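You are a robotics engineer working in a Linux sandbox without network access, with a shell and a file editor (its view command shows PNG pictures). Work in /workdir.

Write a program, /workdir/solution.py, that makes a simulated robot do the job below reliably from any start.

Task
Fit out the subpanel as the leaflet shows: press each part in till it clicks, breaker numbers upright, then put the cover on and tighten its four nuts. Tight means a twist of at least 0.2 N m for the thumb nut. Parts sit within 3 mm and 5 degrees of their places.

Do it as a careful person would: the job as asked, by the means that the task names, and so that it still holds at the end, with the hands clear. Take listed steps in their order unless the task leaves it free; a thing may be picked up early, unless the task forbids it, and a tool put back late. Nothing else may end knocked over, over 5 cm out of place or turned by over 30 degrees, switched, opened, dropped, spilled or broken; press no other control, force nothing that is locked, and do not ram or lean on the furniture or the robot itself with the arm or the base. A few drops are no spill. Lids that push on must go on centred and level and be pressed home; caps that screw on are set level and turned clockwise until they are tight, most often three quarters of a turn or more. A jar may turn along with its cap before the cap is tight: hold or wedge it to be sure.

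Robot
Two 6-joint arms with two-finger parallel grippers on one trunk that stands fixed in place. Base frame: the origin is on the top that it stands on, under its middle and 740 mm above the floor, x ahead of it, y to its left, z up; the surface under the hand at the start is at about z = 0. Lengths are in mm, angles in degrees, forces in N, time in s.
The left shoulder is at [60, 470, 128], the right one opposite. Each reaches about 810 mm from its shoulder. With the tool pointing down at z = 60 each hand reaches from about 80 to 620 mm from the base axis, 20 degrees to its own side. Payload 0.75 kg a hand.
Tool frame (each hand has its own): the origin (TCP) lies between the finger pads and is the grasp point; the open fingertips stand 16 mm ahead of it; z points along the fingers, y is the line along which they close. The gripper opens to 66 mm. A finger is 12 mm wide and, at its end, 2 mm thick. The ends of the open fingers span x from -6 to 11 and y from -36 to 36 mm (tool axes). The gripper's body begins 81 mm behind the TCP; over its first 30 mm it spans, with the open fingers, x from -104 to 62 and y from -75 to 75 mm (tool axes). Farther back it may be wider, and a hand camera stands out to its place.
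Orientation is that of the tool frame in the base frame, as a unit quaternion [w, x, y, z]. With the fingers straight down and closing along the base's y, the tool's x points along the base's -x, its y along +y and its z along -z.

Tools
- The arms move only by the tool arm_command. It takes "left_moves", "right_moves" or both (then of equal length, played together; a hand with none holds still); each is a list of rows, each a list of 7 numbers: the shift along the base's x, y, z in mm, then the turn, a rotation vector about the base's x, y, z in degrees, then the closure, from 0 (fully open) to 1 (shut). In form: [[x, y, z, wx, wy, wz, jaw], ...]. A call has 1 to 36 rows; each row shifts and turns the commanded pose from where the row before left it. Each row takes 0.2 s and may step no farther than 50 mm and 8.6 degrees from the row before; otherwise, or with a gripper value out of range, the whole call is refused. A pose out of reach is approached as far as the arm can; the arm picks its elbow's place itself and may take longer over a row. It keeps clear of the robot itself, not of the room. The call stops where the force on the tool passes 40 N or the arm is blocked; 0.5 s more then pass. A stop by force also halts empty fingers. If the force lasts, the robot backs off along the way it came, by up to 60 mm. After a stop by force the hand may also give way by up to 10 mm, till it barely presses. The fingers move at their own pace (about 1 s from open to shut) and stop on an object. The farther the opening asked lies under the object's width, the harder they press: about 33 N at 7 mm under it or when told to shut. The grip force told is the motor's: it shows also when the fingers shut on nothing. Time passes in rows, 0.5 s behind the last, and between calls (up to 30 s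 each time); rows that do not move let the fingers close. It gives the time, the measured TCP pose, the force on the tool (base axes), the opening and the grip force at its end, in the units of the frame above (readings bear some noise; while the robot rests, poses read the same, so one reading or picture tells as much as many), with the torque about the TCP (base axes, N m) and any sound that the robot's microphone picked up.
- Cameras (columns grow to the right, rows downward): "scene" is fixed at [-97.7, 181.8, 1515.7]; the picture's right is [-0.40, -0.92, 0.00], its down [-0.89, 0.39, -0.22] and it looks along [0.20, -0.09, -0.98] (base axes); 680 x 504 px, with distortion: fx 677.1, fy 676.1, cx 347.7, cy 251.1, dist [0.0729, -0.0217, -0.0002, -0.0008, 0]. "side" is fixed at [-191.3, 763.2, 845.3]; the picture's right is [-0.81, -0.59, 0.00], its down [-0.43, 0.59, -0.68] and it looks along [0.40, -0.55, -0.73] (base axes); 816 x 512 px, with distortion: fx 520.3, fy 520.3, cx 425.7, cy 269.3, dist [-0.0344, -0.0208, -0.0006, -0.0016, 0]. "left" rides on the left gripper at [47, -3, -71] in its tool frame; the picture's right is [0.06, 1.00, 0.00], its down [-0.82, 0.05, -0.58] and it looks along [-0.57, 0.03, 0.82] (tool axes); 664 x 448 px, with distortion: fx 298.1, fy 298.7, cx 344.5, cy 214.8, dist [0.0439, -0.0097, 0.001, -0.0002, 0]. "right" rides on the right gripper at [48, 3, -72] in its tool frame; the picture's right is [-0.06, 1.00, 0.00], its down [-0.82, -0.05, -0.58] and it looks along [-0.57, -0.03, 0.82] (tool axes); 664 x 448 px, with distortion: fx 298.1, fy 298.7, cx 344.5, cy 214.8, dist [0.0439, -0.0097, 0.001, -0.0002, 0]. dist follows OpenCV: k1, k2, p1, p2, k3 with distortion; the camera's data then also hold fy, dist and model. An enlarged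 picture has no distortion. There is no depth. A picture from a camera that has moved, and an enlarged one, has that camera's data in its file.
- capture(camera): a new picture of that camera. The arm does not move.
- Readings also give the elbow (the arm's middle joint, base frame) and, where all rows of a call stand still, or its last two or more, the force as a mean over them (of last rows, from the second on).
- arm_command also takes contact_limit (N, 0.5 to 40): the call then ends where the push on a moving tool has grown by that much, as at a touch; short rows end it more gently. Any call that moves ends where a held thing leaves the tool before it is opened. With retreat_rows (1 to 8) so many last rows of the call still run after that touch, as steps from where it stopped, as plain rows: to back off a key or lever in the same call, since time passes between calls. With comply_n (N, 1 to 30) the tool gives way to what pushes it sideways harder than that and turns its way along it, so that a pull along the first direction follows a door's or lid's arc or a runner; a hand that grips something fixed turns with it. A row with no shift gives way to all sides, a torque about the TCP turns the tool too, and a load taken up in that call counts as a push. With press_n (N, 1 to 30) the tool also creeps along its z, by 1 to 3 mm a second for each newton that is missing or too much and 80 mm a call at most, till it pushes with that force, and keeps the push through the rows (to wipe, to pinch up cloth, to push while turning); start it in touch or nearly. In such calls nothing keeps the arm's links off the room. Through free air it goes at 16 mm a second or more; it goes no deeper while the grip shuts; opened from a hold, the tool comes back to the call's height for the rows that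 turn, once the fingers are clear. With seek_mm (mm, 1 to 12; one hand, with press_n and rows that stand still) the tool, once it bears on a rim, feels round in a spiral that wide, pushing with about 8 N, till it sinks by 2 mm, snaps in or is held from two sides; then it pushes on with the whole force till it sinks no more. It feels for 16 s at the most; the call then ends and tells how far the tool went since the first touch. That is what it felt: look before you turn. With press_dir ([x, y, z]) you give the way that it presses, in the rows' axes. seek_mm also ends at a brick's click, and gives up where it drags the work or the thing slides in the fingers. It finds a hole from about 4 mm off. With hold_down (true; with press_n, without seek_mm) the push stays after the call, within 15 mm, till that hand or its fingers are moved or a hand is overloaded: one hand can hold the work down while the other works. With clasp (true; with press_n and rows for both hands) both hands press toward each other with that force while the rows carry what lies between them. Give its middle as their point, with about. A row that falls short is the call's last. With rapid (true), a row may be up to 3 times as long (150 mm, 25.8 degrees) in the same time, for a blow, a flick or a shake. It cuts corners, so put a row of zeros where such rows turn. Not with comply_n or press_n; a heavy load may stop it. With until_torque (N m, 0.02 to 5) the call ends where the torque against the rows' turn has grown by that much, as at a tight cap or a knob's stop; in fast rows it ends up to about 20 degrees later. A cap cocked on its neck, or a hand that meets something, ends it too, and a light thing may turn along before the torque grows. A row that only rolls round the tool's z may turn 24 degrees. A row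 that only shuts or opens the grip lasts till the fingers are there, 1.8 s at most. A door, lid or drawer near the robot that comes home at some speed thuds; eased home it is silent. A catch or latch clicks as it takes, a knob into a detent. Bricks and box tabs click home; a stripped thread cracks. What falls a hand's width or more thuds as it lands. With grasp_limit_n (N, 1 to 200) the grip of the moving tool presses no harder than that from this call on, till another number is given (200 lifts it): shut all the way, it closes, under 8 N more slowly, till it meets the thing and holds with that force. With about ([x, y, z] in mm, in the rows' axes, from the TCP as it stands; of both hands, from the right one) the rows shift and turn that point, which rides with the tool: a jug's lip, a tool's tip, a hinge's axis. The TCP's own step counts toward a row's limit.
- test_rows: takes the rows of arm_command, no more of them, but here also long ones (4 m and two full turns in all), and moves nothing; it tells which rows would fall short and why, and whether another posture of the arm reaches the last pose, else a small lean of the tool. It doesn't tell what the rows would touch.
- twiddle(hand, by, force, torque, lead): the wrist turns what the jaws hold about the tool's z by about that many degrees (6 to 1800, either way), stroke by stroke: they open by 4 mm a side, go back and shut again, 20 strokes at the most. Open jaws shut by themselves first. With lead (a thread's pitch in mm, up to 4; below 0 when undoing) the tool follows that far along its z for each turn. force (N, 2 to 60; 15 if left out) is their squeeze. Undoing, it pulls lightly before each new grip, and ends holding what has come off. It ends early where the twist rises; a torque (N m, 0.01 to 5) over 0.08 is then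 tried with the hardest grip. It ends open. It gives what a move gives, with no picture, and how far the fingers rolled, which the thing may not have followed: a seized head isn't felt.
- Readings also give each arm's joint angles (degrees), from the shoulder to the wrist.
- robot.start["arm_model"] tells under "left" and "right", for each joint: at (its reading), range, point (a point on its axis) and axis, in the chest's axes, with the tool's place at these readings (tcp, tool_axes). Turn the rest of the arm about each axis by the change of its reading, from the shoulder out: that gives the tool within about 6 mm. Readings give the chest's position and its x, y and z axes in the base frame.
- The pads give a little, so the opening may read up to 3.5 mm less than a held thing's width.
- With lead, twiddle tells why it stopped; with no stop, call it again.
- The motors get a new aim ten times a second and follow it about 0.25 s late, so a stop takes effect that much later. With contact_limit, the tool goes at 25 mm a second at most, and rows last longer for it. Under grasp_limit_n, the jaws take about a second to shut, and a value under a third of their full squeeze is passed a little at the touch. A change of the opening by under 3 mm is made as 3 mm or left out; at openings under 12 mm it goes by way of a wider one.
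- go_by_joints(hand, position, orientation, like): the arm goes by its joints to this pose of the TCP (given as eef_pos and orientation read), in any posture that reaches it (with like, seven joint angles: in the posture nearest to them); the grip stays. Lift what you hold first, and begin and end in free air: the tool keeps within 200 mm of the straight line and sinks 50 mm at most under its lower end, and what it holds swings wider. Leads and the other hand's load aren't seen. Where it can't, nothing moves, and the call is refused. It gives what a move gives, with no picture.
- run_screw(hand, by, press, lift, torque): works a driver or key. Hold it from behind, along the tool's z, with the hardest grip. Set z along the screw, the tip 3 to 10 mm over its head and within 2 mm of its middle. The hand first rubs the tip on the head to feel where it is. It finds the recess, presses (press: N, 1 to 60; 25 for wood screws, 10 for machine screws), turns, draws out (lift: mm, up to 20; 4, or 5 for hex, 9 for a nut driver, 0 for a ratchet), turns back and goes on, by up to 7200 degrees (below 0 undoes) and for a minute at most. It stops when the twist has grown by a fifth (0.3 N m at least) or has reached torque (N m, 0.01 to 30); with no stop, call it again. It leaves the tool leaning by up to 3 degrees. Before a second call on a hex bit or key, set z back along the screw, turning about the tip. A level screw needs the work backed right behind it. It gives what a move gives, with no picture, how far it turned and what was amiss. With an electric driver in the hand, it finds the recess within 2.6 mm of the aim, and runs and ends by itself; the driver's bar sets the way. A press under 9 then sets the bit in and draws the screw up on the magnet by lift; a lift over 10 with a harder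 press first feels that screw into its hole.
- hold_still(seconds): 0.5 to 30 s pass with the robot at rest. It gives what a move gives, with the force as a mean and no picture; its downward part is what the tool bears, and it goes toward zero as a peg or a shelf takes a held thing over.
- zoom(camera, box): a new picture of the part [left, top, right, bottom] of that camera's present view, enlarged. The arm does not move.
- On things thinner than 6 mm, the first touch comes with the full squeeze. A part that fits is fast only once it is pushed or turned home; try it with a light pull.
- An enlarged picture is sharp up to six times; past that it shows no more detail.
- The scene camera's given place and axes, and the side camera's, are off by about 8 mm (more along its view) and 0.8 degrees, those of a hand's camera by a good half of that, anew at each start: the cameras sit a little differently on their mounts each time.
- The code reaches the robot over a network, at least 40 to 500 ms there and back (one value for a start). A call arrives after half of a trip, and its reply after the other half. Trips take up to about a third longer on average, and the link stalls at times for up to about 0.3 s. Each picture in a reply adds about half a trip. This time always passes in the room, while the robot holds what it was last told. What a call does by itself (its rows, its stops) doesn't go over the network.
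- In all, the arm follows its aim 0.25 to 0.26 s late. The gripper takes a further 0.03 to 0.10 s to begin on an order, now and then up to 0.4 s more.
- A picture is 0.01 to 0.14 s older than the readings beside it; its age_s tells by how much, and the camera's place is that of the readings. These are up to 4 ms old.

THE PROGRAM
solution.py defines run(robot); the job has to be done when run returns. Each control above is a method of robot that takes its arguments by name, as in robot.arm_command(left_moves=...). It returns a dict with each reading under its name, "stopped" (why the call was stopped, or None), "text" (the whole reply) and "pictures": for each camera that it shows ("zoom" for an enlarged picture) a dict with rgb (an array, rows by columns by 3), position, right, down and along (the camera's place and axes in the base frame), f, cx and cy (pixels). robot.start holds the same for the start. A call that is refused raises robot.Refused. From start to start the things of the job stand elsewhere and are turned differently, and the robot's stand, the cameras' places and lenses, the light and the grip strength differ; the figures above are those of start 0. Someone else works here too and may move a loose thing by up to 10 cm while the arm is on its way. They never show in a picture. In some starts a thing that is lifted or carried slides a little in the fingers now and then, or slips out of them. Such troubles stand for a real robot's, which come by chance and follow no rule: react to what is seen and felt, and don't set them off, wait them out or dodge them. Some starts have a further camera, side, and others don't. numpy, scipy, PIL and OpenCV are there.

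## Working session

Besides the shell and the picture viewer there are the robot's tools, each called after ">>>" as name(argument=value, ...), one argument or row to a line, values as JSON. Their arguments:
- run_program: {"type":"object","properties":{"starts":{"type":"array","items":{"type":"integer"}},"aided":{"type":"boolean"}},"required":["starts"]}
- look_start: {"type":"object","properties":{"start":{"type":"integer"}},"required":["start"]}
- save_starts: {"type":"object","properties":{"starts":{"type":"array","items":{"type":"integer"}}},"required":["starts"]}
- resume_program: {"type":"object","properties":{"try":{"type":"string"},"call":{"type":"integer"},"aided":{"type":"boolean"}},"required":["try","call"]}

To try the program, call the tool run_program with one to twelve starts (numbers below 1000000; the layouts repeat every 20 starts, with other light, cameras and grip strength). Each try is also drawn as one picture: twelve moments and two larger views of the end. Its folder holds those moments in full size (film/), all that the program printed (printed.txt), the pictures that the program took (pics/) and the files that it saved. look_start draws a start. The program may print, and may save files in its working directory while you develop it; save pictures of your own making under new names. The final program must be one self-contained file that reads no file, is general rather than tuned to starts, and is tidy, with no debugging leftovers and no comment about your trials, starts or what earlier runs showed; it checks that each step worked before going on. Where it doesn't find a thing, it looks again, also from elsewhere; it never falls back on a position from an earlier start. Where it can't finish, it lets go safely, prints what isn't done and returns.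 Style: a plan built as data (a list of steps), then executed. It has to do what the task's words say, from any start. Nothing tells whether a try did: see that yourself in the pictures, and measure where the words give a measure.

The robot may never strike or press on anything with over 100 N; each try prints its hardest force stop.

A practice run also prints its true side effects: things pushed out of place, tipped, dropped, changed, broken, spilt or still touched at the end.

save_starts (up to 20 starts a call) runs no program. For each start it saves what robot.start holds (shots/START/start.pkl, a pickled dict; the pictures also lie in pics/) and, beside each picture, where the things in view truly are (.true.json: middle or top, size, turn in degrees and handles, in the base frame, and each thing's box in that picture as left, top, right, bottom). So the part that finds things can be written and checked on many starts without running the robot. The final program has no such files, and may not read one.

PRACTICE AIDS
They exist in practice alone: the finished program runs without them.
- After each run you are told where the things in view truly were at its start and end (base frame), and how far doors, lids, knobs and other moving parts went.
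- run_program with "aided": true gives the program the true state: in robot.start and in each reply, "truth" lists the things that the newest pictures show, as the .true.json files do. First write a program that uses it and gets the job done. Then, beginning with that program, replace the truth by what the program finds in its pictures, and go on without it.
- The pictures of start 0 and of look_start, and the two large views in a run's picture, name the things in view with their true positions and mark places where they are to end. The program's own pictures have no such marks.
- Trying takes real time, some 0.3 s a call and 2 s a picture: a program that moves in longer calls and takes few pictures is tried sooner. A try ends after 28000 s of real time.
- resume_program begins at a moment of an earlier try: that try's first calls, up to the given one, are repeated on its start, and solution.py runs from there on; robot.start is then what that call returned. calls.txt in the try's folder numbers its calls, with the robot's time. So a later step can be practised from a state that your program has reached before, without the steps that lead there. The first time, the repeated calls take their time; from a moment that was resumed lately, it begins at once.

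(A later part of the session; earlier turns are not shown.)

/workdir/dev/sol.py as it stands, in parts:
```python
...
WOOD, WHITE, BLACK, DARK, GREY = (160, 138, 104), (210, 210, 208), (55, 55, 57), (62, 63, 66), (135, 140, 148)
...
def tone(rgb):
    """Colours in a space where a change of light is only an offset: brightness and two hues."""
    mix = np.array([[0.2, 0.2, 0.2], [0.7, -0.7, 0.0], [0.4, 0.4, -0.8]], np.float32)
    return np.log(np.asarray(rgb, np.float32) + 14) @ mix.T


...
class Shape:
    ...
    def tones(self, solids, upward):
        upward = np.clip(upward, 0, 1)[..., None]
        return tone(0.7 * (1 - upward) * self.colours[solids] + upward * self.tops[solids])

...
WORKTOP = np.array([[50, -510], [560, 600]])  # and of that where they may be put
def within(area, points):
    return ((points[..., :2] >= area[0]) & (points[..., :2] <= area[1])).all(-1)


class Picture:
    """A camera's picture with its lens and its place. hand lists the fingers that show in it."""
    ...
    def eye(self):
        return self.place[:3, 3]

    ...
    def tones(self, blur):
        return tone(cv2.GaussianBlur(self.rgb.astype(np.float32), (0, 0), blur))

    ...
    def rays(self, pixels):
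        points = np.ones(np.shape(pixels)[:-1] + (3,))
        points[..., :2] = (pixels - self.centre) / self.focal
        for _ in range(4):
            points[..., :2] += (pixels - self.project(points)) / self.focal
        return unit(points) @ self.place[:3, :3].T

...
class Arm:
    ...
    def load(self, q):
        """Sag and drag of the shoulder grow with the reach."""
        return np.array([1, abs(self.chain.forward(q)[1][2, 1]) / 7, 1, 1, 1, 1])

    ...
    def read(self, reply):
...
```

```bash
cd /workdir; sed -n 215,400p src/a_geo.py; sed -n 1,52p src/b_models.py; cat dev/vis.py | head -60
```

```text
    @property
    def eye(self):
        return self.place[:3, 3]

    @lru_cache(14)
    def tones(self, blur):
        return tone(cv2.GaussianBlur(self.rgb.astype(np.float32), (0, 0), blur))

    @cached_property
    def tint(self):
        """How far light and colour cast shift the tone of the wooden top, which is the yellowest wide face."""
        off = self.tones(1.2)[::6, ::6] - tone(WOOD)
        rays = self.rays(np.indices(off.shape[:2])[::-1].transpose(1, 2, 0) * 6.0)
        off = off[(np.abs(off) < (0.45, 0.15, 0.22)).all(-1) & within(WORKTOP, self.eye - rays * self.eye[2] / rays[..., 2:])]
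        return np.median(off[off[:, 2] > np.percentile(off[:, 2], 85) - 0.07], axis=0) if len(off) > 50 else np.zeros(3)

    def project(self, points):
        """Where points of the camera's own frame show."""
        flat = points[..., :2] / np.maximum(points[..., 2:], 1e-3)
        x, y = flat[..., 0], flat[..., 1]
        k1, k2, p1, p2, k3 = self.dist
        r2 = np.minimum(x * x + y * y, 3.0)
        gain = 1 + r2 * (k1 + r2 * (k2 + r2 * k3))
        bent = np.stack([x * gain + 2 * p1 * x * y + p2 * (r2 + 2 * x * x),
                         y * gain + 2 * p2 * x * y + p1 * (r2 + 2 * y * y)], -1)
        return bent * self.focal + self.centre

    def pixels(self, points):
        return self.project(apply(inv(self.place), points))

    def rays(self, pixels):
        points = np.ones(np.shape(pixels)[:-1] + (3,))
        points[..., :2] = (pixels - self.centre) / self.focal
        for _ in range(4):
            points[..., :2] += (pixels - self.project(points)) / self.focal
        return unit(points) @ self.place[:3, :3].T

    def scale(self, T):
        """Pixels to a millimetre at that pose."""
        return self.focal[0] / np.linalg.norm(T[:3, 3] - self.eye)

    def inside(self, pixels, margin=3):
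        return ((pixels >= margin) & (pixels <= self.size - 1 - margin)).all(-1)

    def shows(self, points, scene):
        """Which of the points lie in the picture and behind nothing of the scene."""
        offsets = points - self.eye
        shown = (offsets @ self.place[:3, 2] > 8) & self.inside(self.pixels(points))
        depth, _ = trace([*scene, *self.hand], self.eye, unit(offsets[shown]))
        shown[shown] = depth > np.linalg.norm(offsets[shown], axis=1) - 0.15
        return shown


def sample(image, pixels):
    grid = pixels.reshape(len(pixels), -1, 2).astype(np.float32)
    values = cv2.remap(image, grid, None, cv2.INTER_LINEAR, borderMode=cv2.BORDER_REPLICATE)
    return values.reshape(pixels.shape[:-1] + image.shape[2:])


def trace(scene, eye, rays):
    """What rays from the eye meet in a scene, a list of (shape, pose): the distance and the tone."""
    depth, tones = np.full(len(rays), np.inf), np.tile(tone(WOOD), (len(rays), 1))
    for shape, T in scene:
        toward = apply(T, shape.centre) - eye
        near = np.flatnonzero(toward @ toward - (rays @ toward) ** 2 < shape.radius ** 2)
        if len(near):
            distance, solid, normal = shape.cast(apply(inv(T), eye), rays[near] @ T[:3, :3])
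            hit = distance < depth[near]
            depth[near[hit]], tones[near[hit]] = distance[hit], shape.tones(solid[hit], normal[hit] @ T[2, :3])
    return depth, tones


class Relief:
    """A map, round some points, of the greatest height that the scene has within reach of each place."""

    CELL = 2.0

    def __init__(self, scene, points, reach=0):
        self.corner = points[:, :2].min(0) - reach - self.CELL
        grid = np.indices(self.cells(points[:, :2].max(0) + reach) + 2).transpose(1, 2, 0) * self.CELL + self.corner
        eye = np.r_[grid.mean((0, 1)), 1e6]
        depth, _ = trace(scene, eye, unit(np.dstack([grid, 0 * grid[..., 0]]).reshape(-1, 3) - eye))
        round_about = cv2.getStructuringElement(cv2.MORPH_ELLIPSE, (2 * int(reach / self.CELL) + 1,) * 2)
        self.heights = cv2.dilate(np.maximum(eye[2] - depth, 0).reshape(grid.shape[:2]), round_about)

    def cells(self, points):
        return np.round((points[..., :2] - self.corner) / self.CELL).astype(int)

    def lift(self, points):
        """How far a body with these points has to rise so that it just rests on the scene."""
        cells = np.clip(self.cells(points), 0, np.array(self.heights.shape) - 1)
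        return (self.heights[cells[..., 0], cells[..., 1]] - points[..., 2]).max(-1)


class Edges:
    """The edges of a shape that a picture should show, at most so many points of them, and the step of tone across."""

    def __init__(self, picture, shape, T, others=(), gap=1.5, most=5000):
        self.picture, scene = picture, [(shape, T), *others]
        self.points, self.tangents, self.weights = shape.outline(apply(inv(T), picture.eye))
        self.keep((self.weights > 0) & picture.shows(apply(T, self.points), scene))
        pixels, normals = self.at(T)
        plus, minus = (trace(scene + picture.hand, picture.eye, picture.rays(pixels + s * gap * normals))[1] for s in (1, -1))
        contrast = np.linalg.norm(plus - minus, axis=1)
        self.weights = self.weights * np.clip(contrast / 0.35, 0.25, 1)
        clear = np.flatnonzero(contrast > 0.06)
        clear = clear[np.linspace(0, len(clear) - 1, min(len(clear), most)).astype(int)]
        self.steps = (plus - minus)[clear]
        self.keep(clear)

    def keep(self, chosen):
        self.points, self.tangents, self.weights = self.points[chosen], self.tangents[chosen], self.weights[chosen]

    def at(self, T):
        pixels = self.picture.pixels(apply(T, self.points))
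        along = unit(self.picture.pixels(apply(T, self.points + 0.1 * self.tangents)) - pixels)
        return pixels, along[:, ::-1] * (1, -1)

    def likeness(self, steps):
        """How well seen steps of tone (edges, trials, 3) agree with the expected ones, from -1 to 1."""
        want = self.steps[:, None]
        return 2 * (steps * want).sum(-1) / ((steps ** 2).sum(-1) + (want ** 2).sum(-1) + 0.005)

    def search(self, T, reach):
        """Looks across each edge for its step: the pixels found, the edge's normals and how sure each find is."""
        pixels, normals = self.at(T)
        offsets = np.arange(-reach - 2, reach + 2.01, 0.5)
        strip = sample(self.picture.tones(0.7 if reach <= 5 else 1.2), pixels[:, None] + offsets[:, None] * normals[:, None])
        slope = ((strip[:, 5:-3] - strip[:, 3:-5]) * unit(self.steps)[:, None]).sum(-1)
        alike = self.likeness(strip[:, 8:] - strip[:, :-8])
        offsets = offsets[4:-4]
        peak = (slope[:, 1:-1] >= slope[:, :-2]) & (slope[:, 1:-1] > slope[:, 2:]) & (slope[:, 1:-1] > 0.01)
        merit = peak * alike[:, 1:-1] * (1 - 0.5 * (offsets[1:-1] / reach) ** 2)
        best, rows = merit.argmax(1) + 1, np.arange(len(pixels))
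        a, b, c = slope[rows, best - 1], slope[rows, best], slope[rows, best + 1]
        found = offsets[best] + 0.25 * np.clip((a - c) / np.minimum(a - 2 * b + c, -1e-9), -1, 1)
        sure = np.clip((alike[rows, best] - 0.25) / 0.4, 0, 1) * (merit.max(1) > 0)
        return pixels + found[:, None] * normals, normals, sure

    def misses(self, T, goals, normals, frame):
        """How many pixels each edge lies off its goal, and what shifts and turns of the frame do to that."""
        points = apply(T, self.points)
        pixels = self.picture.pixels(points)
        slopes = np.stack([((self.picture.pixels(points + 0.01 * axis) - pixels) * normals).sum(1) * 100
                           for axis in frame[:3, :3].T], 1)
        return ((goals - pixels) * normals).sum(1), np.c_[slopes, np.radians(np.cross(apply(inv(frame), points), slopes))]


def fit(pictures, shape, T, spread, others=(), reaches=(8, 5, 3, 2), pivot=np.eye(4), prior=None):
    """Moves a shape onto its edges in the pictures. spread is how far it may be off the prior, along and about
    the axes of pivot, a pose in its own frame. Returns its pose, the share of its edges found and the covariance."""
    prior, stiffness = T if prior is None else prior, np.diag(1 / np.square(spread))
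    for i, reach in enumerate(reaches):
        if i % 2 == 0:
            views = [edges for picture in pictures if len((edges := Edges(picture, shape, T, others)).points) >= 8]
            if not views:
                return T, 0.0, np.linalg.inv(stiffness)
        goals, normals, sure = zip(*(edges.search(T, reach) for edges in views))
        weights, sure = np.concatenate([edges.weights for edges in views]), np.concatenate(sure)
        for _ in range(4):
            miss, J = map(np.concatenate, zip(*(e.misses(T, *found, T @ pivot) for e, *found in zip(views, goals, normals))))
            w = weights * sure / (1 + (miss / (0.3 * reach)) ** 2) ** 2
            normal = J.T @ (J * w[:, None]) + stiffness
            drift = six(inv(T @ pivot) @ prior @ pivot)
            T = T @ pivot @ nudge(np.linalg.solve(normal, J.T @ (w * miss) + stiffness @ drift)) @ inv(pivot)
    hits = np.split(sure * (np.abs(miss) < 1.2), np.cumsum([len(edges.weights) for edges in views])[:-1])
    shares = [np.average(hit, weights=edges.weights) + 1e-3 for hit, edges in zip(hits, views)]
    return T, np.exp(np.average(np.log(shares), weights=[len(hit) ** 0.5 for hit in hits])), np.linalg.inv(normal)


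def sweep(picture, shape, T, reach, others=(), rolls=(0,), step=3):
    """Slides the shape's edges over the picture, by turning the camera; returns the pose where they agree best."""
    edges = Edges(picture, shape, T, others, 2.5, 250)
    if len(edges.points) < 8:
        return T
    ticks = np.degrees(np.arange(-reach, reach + 0.1, step) / picture.focal[0])
    trials = Rotation.from_rotvec([(a, b, c) for a in ticks for b in ticks for c in rolls], degrees=True).as_matrix()
    across, back = 2.5 * edges.at(T)[1][:, None], inv(picture.place)
    seen, tones, scores = apply(back @ T, edges.points), picture.tones(1.5), []
    for chunk in np.array_split(trials, len(trials) // 2000 + 1):
        pixels = picture.project(np.einsum("kij,nj->nki", chunk, seen, optimize=True).astype(np.float32))
        alike = edges.likeness(sample(tones, pixels + across) - sample(tones, pixels - across))
        scores.append(edges.weights @ np.maximum(alike, 0))
    return picture.place @ pose(rotation=trials[np.concatenate(scores).argmax()]) @ back @ T


# ---------------------------------------------------------------- the things of the job

FLOOR, RIM, SLOT, PITCH = 14.0, 67.5, 26.5, 1.25
HOLES = [(-82, 75), (-82, 0), (-82, -75)]
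LUGS = [(76.1, 21), (76.1, -21)]
STUDS = [(-104, 134), (104, -134), (104, 134), (-104, -134)]


def both(span):
    return span, (-span[1], -span[0])


def disc(x, y, radius, z, colour):
    return x, y, radius, z - 0.3, z + 0.02, colour, 1.0


def panel_shape():
    blocks = [box((-118, 118), (-166, 166), (0, 10), WOOD, 0), box((-117, 117), (-147, 147), (0, FLOOR), GREY, 0),
              box((-48.3, 38.5), (-108, 108), (FLOOR, 19.5), DARK),
              box((8.9, 29.7), (-104.4, 104.4), (19.5, 19.7), COPPER)]
    blocks += [box(x, (-148, 148), (0, RIM), GREY, 0.5) for x in both((115, 118))]
    blocks += [box((-118, 118), y, (0, RIM), GREY, 0.5) for y in both((145, 148))]
    blocks += [box(x, y, (64, RIM), GREY, 0.5) for x in both((92.8, 115)) for y in both((122.8, 145))]
    blocks += [box(x, (-108, 108), (19.5, 26), DARK) for x in ((-48.3, -43.2), (33.4, 38.5))]
    blocks += [box((11.5, 27.3), (y - 0.8, y + 0.8), (19.7, 27.4), (150, 75, 40), 0.5)
               for y in SLOT * (np.arange(8) - 3.5)]
    blocks += [box((38.5, x), (y - 5, y + 5), (FLOOR, 14.5), COPPER) for x, y in LUGS]
    for y, colour in ((86.1, WHITE), (-86.1, GREEN)):
        blocks += [box((62.8, 89.6), (y - 34.5, y + 34.5), (FLOOR, 14.3), colour, 0)]
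        blocks += [box(x, (y - 34.5, y + 34.5), (FLOOR, 18), colour) for x in ((62.8, 66.6), (85.8, 89.6))]
        blocks += [box((62.8, 89.6), (y + a, y + b), (FLOOR, 18), colour) for a, b in both((30.7, 34.5))]
    drums = [(x, y, 3.8, RIM, 81.4, STEEL, 0.5) for x, y in STUDS]
    drums += [(x, y, 7.9, FLOOR, 30, STEEL, 1.0) for x, y in LUGS]
    drums += [disc(x, y, 11, FLOOR, (85, 70, 48)) for x, y in HOLES]
    return Shape(blocks, drums, 4.0)


def leaflet_shape():
    front = [(x + 148 * up, y, 257 * up) for up in (0, 1) for y in (-210, 210) for x in (0, 2)]
    return Shape([(np.array(front, float), (225, 222, 210), 1.0)], spacing=10.0)


def cover_shape():
    blocks = [box(x, (-148, 148), (0, 2), SHEET) for x in ((-118, -28.4), (18.3, 118))]
    blocks += [box((-28.4, 18.3), y, (0, 2), SHEET) for y in both((106.8, 148))]
    blocks += [box((36.3, 47.7), (-34.5, 34.5), (2, 24.5), BLACK, 0.5), box((-70.8, -34.4), (-106.2, 106.2), (2, 2.1), WHITE)]
    return Shape(blocks, [disc(x, y, 4.4, 2, WOOD) for x, y in STUDS], 4.0)


def breaker_shape(colour, poles=1):
import numpy as np, cv2, json, glob
def load(path):
    p=json.load(open(path.replace('.png','.json')))
    p={k:(np.array(v) if isinstance(v,list) else v) for k,v in p.items()}
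    p['rgb']=cv2.imread(path)[:,:,::-1].copy(); return p
def camR(p):
    M=np.array([p['right'],p['down'],p['along']]); u,_,v=np.linalg.svd(M); return u@v
def proj(p,X):
    c=(np.asarray(X,float)-p['position'])@camR(p).T
    x=c[...,0]/c[...,2]; y=c[...,1]/c[...,2]
    if 'dist' in p:
        k1,k2,p1,p2,k3=p['dist']; r2=x*x+y*y; g=1+k1*r2+k2*r2*r2
        x,y=x*g+2*p1*x*y+p2*(r2+2*x*x),y*g+p1*(r2+2*y*y)+2*p2*x*y
    return np.stack([p['f']*x+p['cx'],p.get('fy',p['f'])*y+p['cy']],-1)
def ortho(pics,z,x0,x1,y0,y1,s):
    xs=np.arange(x1,x0,-1/s); ys=np.arange(y1,y0,-1/s)
    X=np.stack(np.broadcast_arrays(xs[:,None],ys[None,:],z),-1)
    out=np.zeros(X.shape,np.uint8)
    for p in pics:
        uv=proj(p,X).astype(np.float32); h,w=p['rgb'].shape[:2]
        ok=(uv[...,0]>=0)&(uv[...,0]<=w-1)&(uv[...,1]>=0)&(uv[...,1]<=h-1)
        im=cv2.remap(p['rgb'],uv[...,0],uv[...,1],cv2.INTER_LINEAR); out[ok]=im[ok]
    return out
def survey(i):
    d=glob.glob(f'/workdir/runs/00[45]_start{i}')[0]
    return [load(f) for f in sorted(glob.glob(d+'/pics/*.png')) if '/000_' not in f], json.load(open(d+'/truth.json'))
def save(f,rgb): cv2.imwrite(f,rgb[:,:,::-1])
def grid(ims,n):
    H=max(i.shape[0] for i in ims);W=max(i.shape[1] for i in ims)
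    ims=[cv2.copyMakeBorder(i,0,H-i.shape[0],0,W-i.shape[1],0) for i in ims]
    while len(ims)%n: ims.append(np.zeros_like(ims[0]))
    return np.vstack([np.hstack(ims[k:k+n]) for k in range(0,len(ims),n)])
```

```bash
cd /workdir/dev; cat > t_tint.py <<'EOF'
from harness import *
from sol import *
import vis,glob
def plain(p):
    off=p.tones(1.2)[::6,::6]-tone(WOOD); rays=p.rays(np.indices(off.shape[:2])[::-1].transpose(1,2,0)*6.0)
    off=off[within(WORKTOP,p.eye-rays*p.eye[2]/rays[...,2:])&(off[...,0]>-.6)]
    return np.median(off[off[:,2]>np.percentile(off[:,2],85)-.07],axis=0)
seen={}
for d in sorted(glob.glob('../runs/0*_start*'))+sorted(glob.glob('../shots/*')):
    k=int(d.split('start')[-1].split('/')[-1])
    if os.path.exists(d+'/pics/000_scene.png'): seen[k]=d
rows=[]
for k,d in sorted(seen.items()):
    for cam in ('scene','left','right'):
        p=Picture(vis.load(f'{d}/pics/000_{cam}.png')); a,b=plain(p),p.tint; rows.append((cam,k,a,b))
        if np.abs(a-b)[1:].max()>.02 or abs(a[1])>.11 or abs(a[2])>.16: print(k,cam,a,b)
for cam in ('scene','left','right'):
    A=np.array([r[2] for r in rows if r[0]==cam]); print(cam,len(A),'mean',A.mean(0),'sd',A.std(0),'min',A.min(0),'max',A.max(0))
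EOF
python t_tint.py
```

```text
121 scene [-0.01  0.3   0.36] [0.16 0.11 0.09]
scene 84 mean [ 0.01  0.   -0.01] sd [0.06 0.04 0.05] min [-0.13 -0.04 -0.07] max [0.12 0.3  0.36]
left 84 mean [ 0.06 -0.   -0.01] sd [0.06 0.02 0.04] min [-0.1  -0.05 -0.13] max [0.21 0.07 0.09]
right 84 mean [-0.01 -0.   -0.01] sd [0.06 0.02 0.03] min [-0.18 -0.05 -0.12] max [0.15 0.04 0.08]
```

>>> save_starts(
  starts=[2000,2001,2002,2003,2004,2005,2006,2007,2008,2009,2010,2011,2012,2013,2014,2015,2016,2017,2018,2019],
)

```text
shots/2000: start.pkl, pics/000_scene.true.json, pics/000_right.true.json, pics/000_left.true.json, pics/000_side.true.json
shots/2001: start.pkl, pics/000_scene.true.json, pics/000_right.true.json, pics/000_left.true.json, pics/000_side.true.json
shots/2002: start.pkl, pics/000_scene.true.json, pics/000_right.true.json, pics/000_left.true.json, pics/000_side.true.json
shots/2003: start.pkl, pics/000_scene.true.json, pics/000_right.true.json, pics/000_left.true.json, pics/000_side.true.json
shots/2004: start.pkl, pics/000_scene.true.json, pics/000_right.true.json, pics/000_left.true.json, pics/000_side.true.json
shots/2005: start.pkl, pics/000_scene.true.json, pics/000_right.true.json, pics/000_left.true.json, pics/000_side.true.json
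shots/2006: start.pkl, pics/000_scene.true.json, pics/000_right.true.json, pics/000_left.true.json, pics/000_side.true.json
shots/2007: start.pkl, pics/000_scene.true.json, pics/000_right.true.json, pics/000_left.true.json, pics/000_side.true.json
shots/2008: start.pkl, pics/000_scene.true.json, pics/000_right.true.json, pics/000_left.true.json, pics/000_side.true.json
shots/2009: start.pkl, pics/000_scene.true.json, pics/000_right.true.json, pics/000_left.true.json, pics/000_side.true.json
shots/2010: start.pkl, pics/000_scene.true.json, pics/000_right.true.json, pics/000_left.true.json, pics/000_side.true.json
shots/2011: start.pkl, pics/000_scene.true.json, pics/000_right.true.json, pics/000_left.true.json, pics/000_side.true.json
shots/2012: start.pkl, pics/000_scene.true.json, pics/000_right.true.json, pics/000_left.true.json, pics/000_side.true.json
shots/2013: start.pkl, pics/000_scene.true.json, pics/000_right.true.json, pics/000_left.true.json, pics/000_side.true.json
shots/2014: start.pkl, pics/000_scene.true.json, pics/000_right.true.json, pics/000_left.true.json, pics/000_side.true.json
shots/2015: start.pkl, pics/000_scene.true.json, pics/000_right.true.json, pics/000_left.true.json, pics/000_side.true.json
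shots/2016: start.pkl, pics/000_scene.true.json, pics/000_right.true.json, pics/000_left.true.json, pics/000_side.true.json
shots/2017: start.pkl, pics/000_scene.true.json, pics/000_right.true.json, pics/000_left.true.json, pics/000_side.true.json
shots/2018: start.pkl, pics/000_scene.true.json, pics/000_right.true.json, pics/000_left.true.json, pics/000_side.true.json
shots/2019: start.pkl, pics/000_scene.true.json, pics/000_right.true.json, pics/000_left.true.json, pics/000_side.true.json
```

```bash
ls /workdir/shots | wc -l
```

```text
40
```

>>> save_starts(
  starts=[2020,2021,2022,2023,2024,2025,2026,2027,2028,2029,2030,2031,2032,2033,2034,2035,2036,2037,2038,2039],
)

```text
shots/2020: start.pkl, pics/000_scene.true.json, pics/000_right.true.json, pics/000_left.true.json, pics/000_side.true.json
shots/2021: start.pkl, pics/000_scene.true.json, pics/000_right.true.json, pics/000_left.true.json, pics/000_side.true.json
shots/2022: start.pkl, pics/000_scene.true.json, pics/000_right.true.json, pics/000_left.true.json, pics/000_side.true.json
shots/2023: start.pkl, pics/000_scene.true.json, pics/000_right.true.json, pics/000_left.true.json, pics/000_side.true.json
shots/2024: start.pkl, pics/000_scene.true.json, pics/000_right.true.json, pics/000_left.true.json, pics/000_side.true.json
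shots/2025: start.pkl, pics/000_scene.true.json, pics/000_right.true.json, pics/000_left.true.json, pics/000_side.true.json
shots/2026: start.pkl, pics/000_scene.true.json, pics/000_right.true.json, pics/000_left.true.json, pics/000_side.true.json
shots/2027: start.pkl, pics/000_scene.true.json, pics/000_right.true.json, pics/000_left.true.json, pics/000_side.true.json
shots/2028: start.pkl, pics/000_scene.true.json, pics/000_right.true.json, pics/000_left.true.json, pics/000_side.true.json
shots/2029: start.pkl, pics/000_scene.true.json, pics/000_right.true.json, pics/000_left.true.json, pics/000_side.true.json
shots/2030: start.pkl, pics/000_scene.true.json, pics/000_right.true.json, pics/000_left.true.json, pics/000_side.true.json
shots/2031: start.pkl, pics/000_scene.true.json, pics/000_right.true.json, pics/000_left.true.json, pics/000_side.true.json
shots/2032: start.pkl, pics/000_scene.true.json, pics/000_right.true.json, pics/000_left.true.json, pics/000_side.true.json
shots/2033: start.pkl, pics/000_scene.true.json, pics/000_right.true.json, pics/000_left.true.json, pics/000_side.true.json
shots/2034: start.pkl, pics/000_scene.true.json, pics/000_right.true.json, pics/000_left.true.json, pics/000_side.true.json
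shots/2035: start.pkl, pics/000_scene.true.json, pics/000_right.true.json, pics/000_left.true.json, pics/000_side.true.json
shots/2036: start.pkl, pics/000_scene.true.json, pics/000_right.true.json, pics/000_left.true.json, pics/000_side.true.json
shots/2037: start.pkl, pics/000_scene.true.json, pics/000_right.true.json, pics/000_left.true.json, pics/000_side.true.json
shots/2038: start.pkl, pics/000_scene.true.json, pics/000_right.true.json, pics/000_left.true.json, pics/000_side.true.json
shots/2039: start.pkl, pics/000_scene.true.json, pics/000_right.true.json, pics/000_left.true.json, pics/000_side.true.json
```

>>> save_starts(
  starts=[2040,2041,2042,2043,2044,2045,2046,2047,2048,2049,2050,2051,2052,2053,2054,2055,2056,2057,2058,2059],
)

```text
shots/2040: start.pkl, pics/000_scene.true.json, pics/000_right.true.json, pics/000_left.true.json, pics/000_side.true.json
shots/2041: start.pkl, pics/000_scene.true.json, pics/000_right.true.json, pics/000_left.true.json, pics/000_side.true.json
shots/2042: start.pkl, pics/000_scene.true.json, pics/000_right.true.json, pics/000_left.true.json, pics/000_side.true.json
shots/2043: start.pkl, pics/000_scene.true.json, pics/000_right.true.json, pics/000_left.true.json, pics/000_side.true.json
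shots/2044: start.pkl, pics/000_scene.true.json, pics/000_right.true.json, pics/000_left.true.json, pics/000_side.true.json
shots/2045: start.pkl, pics/000_scene.true.json, pics/000_right.true.json, pics/000_left.true.json, pics/000_side.true.json
shots/2046: start.pkl, pics/000_scene.true.json, pics/000_right.true.json, pics/000_left.true.json, pics/000_side.true.json
shots/2047: start.pkl, pics/000_scene.true.json, pics/000_right.true.json, pics/000_left.true.json, pics/000_side.true.json
shots/2048: start.pkl, pics/000_scene.true.json, pics/000_right.true.json, pics/000_left.true.json, pics/000_side.true.json
shots/2049: start.pkl, pics/000_scene.true.json, pics/000_right.true.json, pics/000_left.true.json, pics/000_side.true.json
shots/2050: start.pkl, pics/000_scene.true.json, pics/000_right.true.json, pics/000_left.true.json, pics/000_side.true.json
shots/2051: start.pkl, pics/000_scene.true.json, pics/000_right.true.json, pics/000_left.true.json, pics/000_side.true.json
shots/2052: start.pkl, pics/000_scene.true.json, pics/000_right.true.json, pics/000_left.true.json, pics/000_side.true.json
shots/2053: start.pkl, pics/000_scene.true.json, pics/000_right.true.json, pics/000_left.true.json, pics/000_side.true.json
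shots/2054: start.pkl, pics/000_scene.true.json, pics/000_right.true.json, pics/000_left.true.json, pics/000_side.true.json
shots/2055: start.pkl, pics/000_scene.true.json, pics/000_right.true.json, pics/000_left.true.json, pics/000_side.true.json
shots/2056: start.pkl, pics/000_scene.true.json, pics/000_right.true.json, pics/000_left.true.json, pics/000_side.true.json
shots/2057: start.pkl, pics/000_scene.true.json, pics/000_right.true.json, pics/000_left.true.json, pics/000_side.true.json
shots/2058: start.pkl, pics/000_scene.true.json, pics/000_right.true.json, pics/000_left.true.json, pics/000_side.true.json
shots/2059: start.pkl, pics/000_scene.true.json, pics/000_right.true.json, pics/000_left.true.json, pics/000_side.true.json
```

>>> save_starts(
  starts=[2060,2061,2062,2063,2064,2065,2066,2067,2068,2069,2070,2071,2072,2073,2074,2075,2076,2077,2078,2079],
)

```text
shots/2060: start.pkl, pics/000_scene.true.json, pics/000_right.true.json, pics/000_left.true.json, pics/000_side.true.json
shots/2061: start.pkl, pics/000_scene.true.json, pics/000_right.true.json, pics/000_left.true.json, pics/000_side.true.json
shots/2062: start.pkl, pics/000_scene.true.json, pics/000_right.true.json, pics/000_left.true.json, pics/000_side.true.json
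shots/2063: start.pkl, pics/000_scene.true.json, pics/000_right.true.json, pics/000_left.true.json, pics/000_side.true.json
shots/2064: start.pkl, pics/000_scene.true.json, pics/000_right.true.json, pics/000_left.true.json, pics/000_side.true.json
shots/2065: start.pkl, pics/000_scene.true.json, pics/000_right.true.json, pics/000_left.true.json, pics/000_side.true.json
shots/2066: start.pkl, pics/000_scene.true.json, pics/000_right.true.json, pics/000_left.true.json, pics/000_side.true.json
shots/2067: start.pkl, pics/000_scene.true.json, pics/000_right.true.json, pics/000_left.true.json, pics/000_side.true.json
shots/2068: start.pkl, pics/000_scene.true.json, pics/000_right.true.json, pics/000_left.true.json, pics/000_side.true.json
shots/2069: start.pkl, pics/000_scene.true.json, pics/000_right.true.json, pics/000_left.true.json, pics/000_side.true.json
shots/2070: start.pkl, pics/000_scene.true.json, pics/000_right.true.json, pics/000_left.true.json, pics/000_side.true.json
shots/2071: start.pkl, pics/000_scene.true.json, pics/000_right.true.json, pics/000_left.true.json, pics/000_side.true.json
shots/2072: start.pkl, pics/000_scene.true.json, pics/000_right.true.json, pics/000_left.true.json, pics/000_side.true.json
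shots/2073: start.pkl, pics/000_scene.true.json, pics/000_right.true.json, pics/000_left.true.json, pics/000_side.true.json
shots/2074: start.pkl, pics/000_scene.true.json, pics/000_right.true.json, pics/000_left.true.json, pics/000_side.true.json
shots/2075: start.pkl, pics/000_scene.true.json, pics/000_right.true.json, pics/000_left.true.json, pics/000_side.true.json
shots/2076: start.pkl, pics/000_scene.true.json, pics/000_right.true.json, pics/000_left.true.json, pics/000_side.true.json
shots/2077: start.pkl, pics/000_scene.true.json, pics/000_right.true.json, pics/000_left.true.json, pics/000_side.true.json
shots/2078: start.pkl, pics/000_scene.true.json, pics/000_right.true.json, pics/000_left.true.json, pics/000_side.true.json
shots/2079: start.pkl, pics/000_scene.true.json, pics/000_right.true.json, pics/000_left.true.json, pics/000_side.true.json
```

>>> save_starts(
  starts=[2080,2081,2082,2083,2084,2085,2086,2087,2088,2089,2090,2091,2092,2093,2094,2095,2096,2097,2098,2099],
)

```text
shots/2080: start.pkl, pics/000_scene.true.json, pics/000_right.true.json, pics/000_left.true.json, pics/000_side.true.json
shots/2081: start.pkl, pics/000_scene.true.json, pics/000_right.true.json, pics/000_left.true.json, pics/000_side.true.json
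shots/2082: start.pkl, pics/000_scene.true.json, pics/000_right.true.json, pics/000_left.true.json, pics/000_side.true.json
shots/2083: start.pkl, pics/000_scene.true.json, pics/000_right.true.json, pics/000_left.true.json, pics/000_side.true.json
shots/2084: start.pkl, pics/000_scene.true.json, pics/000_right.true.json, pics/000_left.true.json, pics/000_side.true.json
shots/2085: start.pkl, pics/000_scene.true.json, pics/000_right.true.json, pics/000_left.true.json, pics/000_side.true.json
shots/2086: start.pkl, pics/000_scene.true.json, pics/000_right.true.json, pics/000_left.true.json, pics/000_side.true.json
shots/2087: start.pkl, pics/000_scene.true.json, pics/000_right.true.json, pics/000_left.true.json, pics/000_side.true.json
shots/2088: start.pkl, pics/000_scene.true.json, pics/000_right.true.json, pics/000_left.true.json, pics/000_side.true.json
shots/2089: start.pkl, pics/000_scene.true.json, pics/000_right.true.json, pics/000_left.true.json, pics/000_side.true.json
shots/2090: start.pkl, pics/000_scene.true.json, pics/000_right.true.json, pics/000_left.true.json, pics/000_side.true.json
shots/2091: start.pkl, pics/000_scene.true.json, pics/000_right.true.json, pics/000_left.true.json, pics/000_side.true.json
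shots/2092: start.pkl, pics/000_scene.true.json, pics/000_right.true.json, pics/000_left.true.json, pics/000_side.true.json
shots/2093: start.pkl, pics/000_scene.true.json, pics/000_right.true.json, pics/000_left.true.json, pics/000_side.true.json
shots/2094: start.pkl, pics/000_scene.true.json, pics/000_right.true.json, pics/000_left.true.json, pics/000_side.true.json
shots/2095: start.pkl, pics/000_scene.true.json, pics/000_right.true.json, pics/000_left.true.json, pics/000_side.true.json
shots/2096: start.pkl, pics/000_scene.true.json, pics/000_right.true.json, pics/000_left.true.json, pics/000_side.true.json
shots/2097: start.pkl, pics/000_scene.true.json, pics/000_right.true.json, pics/000_left.true.json, pics/000_side.true.json
shots/2098: start.pkl, pics/000_scene.true.json, pics/000_right.true.json, pics/000_left.true.json, pics/000_side.true.json
shots/2099: start.pkl, pics/000_scene.true.json, pics/000_right.true.json, pics/000_left.true.json, pics/000_side.true.json
```

```bash
cd /workdir/dev; python t_tint.py
```

```text
121 scene [-0.01  0.3   0.36] [0.16 0.11 0.09]
2013 left [ 0.24 -0.04 -0.02] [ 0.24 -0.    0.01]
2081 left [ 0.03 -0.11 -0.13] [ 0.04 -0.11 -0.13]
scene 184 mean [ 0.   -0.   -0.01] sd [0.06 0.03 0.04] min [-0.13 -0.06 -0.11] max [0.16 0.3  0.36]
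left 184 mean [ 0.05 -0.   -0.01] sd [0.07 0.02 0.04] min [-0.21 -0.11 -0.13] max [0.24 0.07 0.09]
right 184 mean [ 0.   -0.   -0.02] sd [0.07 0.02 0.04] min [-0.18 -0.05 -0.12] max [0.15 0.05 0.08]
```

```bash
cd /workdir/dev; cat > /tmp/q.py <<'EOF'
import sys; sys.path.insert(0,'/workdir/dev')
from harness import *
from sol import *
import vis,glob
exec(open('/workdir/dev/t_tint.py').read().split('seen={}')[0].split('import vis,glob')[1])
for f in sorted(glob.glob('../runs/040_start121/pics/*.png'))[:16]:
    p=Picture(vis.load(f))
    try: print(f[-14:],plain(p),end=' | ')
    except Exception as e: pass
print()
seen={}
for d in sorted(glob.glob('../runs/0*_start*'))+sorted(glob.glob('../shots/*')):
    k=int(d.split('start')[-1].split('/')[-1])
    if os.path.exists(d+'/pics/000_scene.png'): seen[k]=d
for cam in ('scene','left','right'):
    rows=[]
    for k,d in sorted(seen.items()):
        g=cv2.imread(f'{d}/pics/000_{cam}.png').astype(np.float32).mean(2)
        noise=np.median(np.abs(cv2.Laplacian(g,-1,ksize=1)))
        s=lambda b:np.percentile(np.hypot(*np.gradient(cv2.GaussianBlur(g,(0,0),b))),99.7)
        rows.append((k,noise,s(.6)/s(2.5),np.median(g),(g>250).mean()))
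    A=np.array(rows)
    for j,name in ((1,'noise'),(2,'sharp'),(3,'level'),(4,'clip')):
        o=np.argsort(A[:,j]); f=lambda i:f'{int(A[i,0])}:{A[i,j]:.2f}'
        print(cam,name,'low',[f(i) for i in o[:4]],'med',f(o[len(o)//2]),'high',[f(i) for i in o[-4:]])
EOF
python /tmp/q.py
```

```text
s/000_left.png [0.12 0.02 0.04] | /000_right.png [-0.1   0.02  0.03] | /000_scene.png [-0.01  0.3   0.36] | s/000_side.png [ 0.07 -0.03 -0.02] | s/003_left.png [0.1  0.02 0.05] | /007_right.png [-0.11  0.02  0.04] | /014_scene.png [-0.01  0.3   0.36] | s/015_zoom.png [-0.04  0.3   0.36] | s/016_zoom.png [0.   0.3  0.36] | s/017_zoom.png [0.   0.3  0.36] | s/018_zoom.png [-0.11  0.3   0.36] | s/019_zoom.png [-0.02  0.3   0.35] | s/020_zoom.png [0.04 0.29 0.35] | s/021_zoom.png [-0.22  0.3   0.35] | s/022_zoom.png [-0.17  0.3   0.35] | s/029_left.png [0.08 0.02 0.04] | 
scene noise low ['2005:2.00', '2046:2.00', '58:2.00', '2003:2.33'] med 2083:3.67 high ['107:6.00', '19:6.00', '2022:6.00', '92:6.33']
scene sharp low ['2085:2.54', '2026:2.69', '90:2.71', '2096:2.72'] med 2053:3.26 high ['50:3.91', '2072:3.93', '60:3.94', '2008:4.01']
scene level low ['2065:98.33', '19:101.00', '2073:101.33', '2088:101.33'] med 96:124.67 high ['35:158.00', '92:158.00', '2071:159.00', '7:163.67']
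scene clip low ['0:0.00', '4:0.00', '5:0.00', '11:0.00'] med 2048:0.00 high ['2034:0.01', '2085:0.01', '87:0.01', '7:0.02']
left noise low ['21:1.67', '82:1.67', '39:1.67', '93:1.67'] med 2003:3.00 high ['2026:5.67', '13:5.67', '105:5.67', '50:6.00']
left sharp low ['2074:1.96', '47:1.98', '54:1.98', '2097:1.99'] med 35:2.57 high ['2040:3.21', '3:3.22', '2052:3.29', '43:3.31']
left level low ['2040:77.00', '58:83.00', '6:85.00', '2090:85.67'] med 2080:113.67 high ['81:147.67', '2054:156.00', '17:157.00', '2013:187.33']
left clip low ['0:0.00', '1:0.00', '6:0.00', '9:0.00'] med 2078:0.00 high ['2089:0.10', '32:0.10', '17:0.11', '2013:0.24']
right noise low ['0:1.67', '2025:1.67', '13:1.67', '2058:1.67'] med 100:3.00 high ['2068:5.67', '35:5.67', '2014:6.00', '2064:6.00']
right sharp low ['83:1.78', '2043:1.89', '40:1.89', '15:1.91'] med 2052:2.58 high ['2074:3.09', '2070:3.10', '2066:3.11', '10:3.26']
right level low ['47:75.33', '2007:77.00', '95:85.00', '2086:85.67'] med 12:113.33 high ['2051:144.67', '8:148.00', '2022:151.00', '2020:151.00']
right clip low ['0:0.00', '1:0.00', '2:0.00', '6:0.00'] med 2010:0.00 high ['8:0.08', '2012:0.08', '2068:0.09', '2026:0.10']
```

```bash
cd /workdir; grep -n "stock" runs/040_start102/log.txt | cut -c1-250; ls runs/040_start102/pics | grep -n scene.png; sed -n 545,560p runs/040_start102/calls.txt | cut -c1-120
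```

```text
28:#54 stock cover [(0.92, [310.3, 421.9, -9.2])]
29:#54 stock leaflet [(0.68, [594.6, 68.0, 2.5])]
30:#54 stock double breaker [(0.78, [374.7, -311.5, 15.3])]
31:#54 stock red breaker [(0.86, [174.6, -289.5, -3.9]), (0.85, [206.2, -337.3, 5.9]), (0.79, [177.3, -201.8, -20.7])]
32:#54 stock blue breaker [(0.84, [369.6, -212.7, -4.4]), (0.81, [326.2, -164.4, -6.5])]
33:#54 stock yellow breaker [(0.58, [167.5, -141.2, 1.8])]
34:#54 stock ground bar [(0.61, [360.9, -395.5, 98.6])]
35:#54 stock bushing [(0.95, [513.2, -183.5, -0.1]), (0.94, [451.5, -179.4, 0.4]), (0.93, [526.0, -114.5, 1.2])]
36:#54 stock lug cover [(0.89, [586.8, -330.4, -1.4]), (0.85, [572.4, -268.0, 0.2])]
37:#54 stock neutral bar [(0.66, [280.4, -435.2, 65.3])]
38:#54 stock thumb nut [(0.83, [544.8, 439.7, -4.4]), (0.82, [580.3, 388.6, -2.7]), (0.81, [535.2, 234.0, -3.6]), (0.8, [492.1, 344.0, -3.6])]
6:000_scene.png
14:014_scene.png
244:601_scene.png
300:759_scene.png
545 991.5 s arm_command
546 993.3 s arm_command
547 994.4 s arm_command
548 996.7 s arm_command
549 998.5 s arm_command
550 1002.0 s arm_command
551 1003.4 s arm_command
552 1007.0 s arm_command
553 1007.2 s capture
554 1007.5 s zoom
555 1007.8 s zoom
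556 1008.1 s zoom
557 1008.4 s zoom
558 1008.8 s zoom
559 1009.1 s zoom
560 1009.4 s zoom
```

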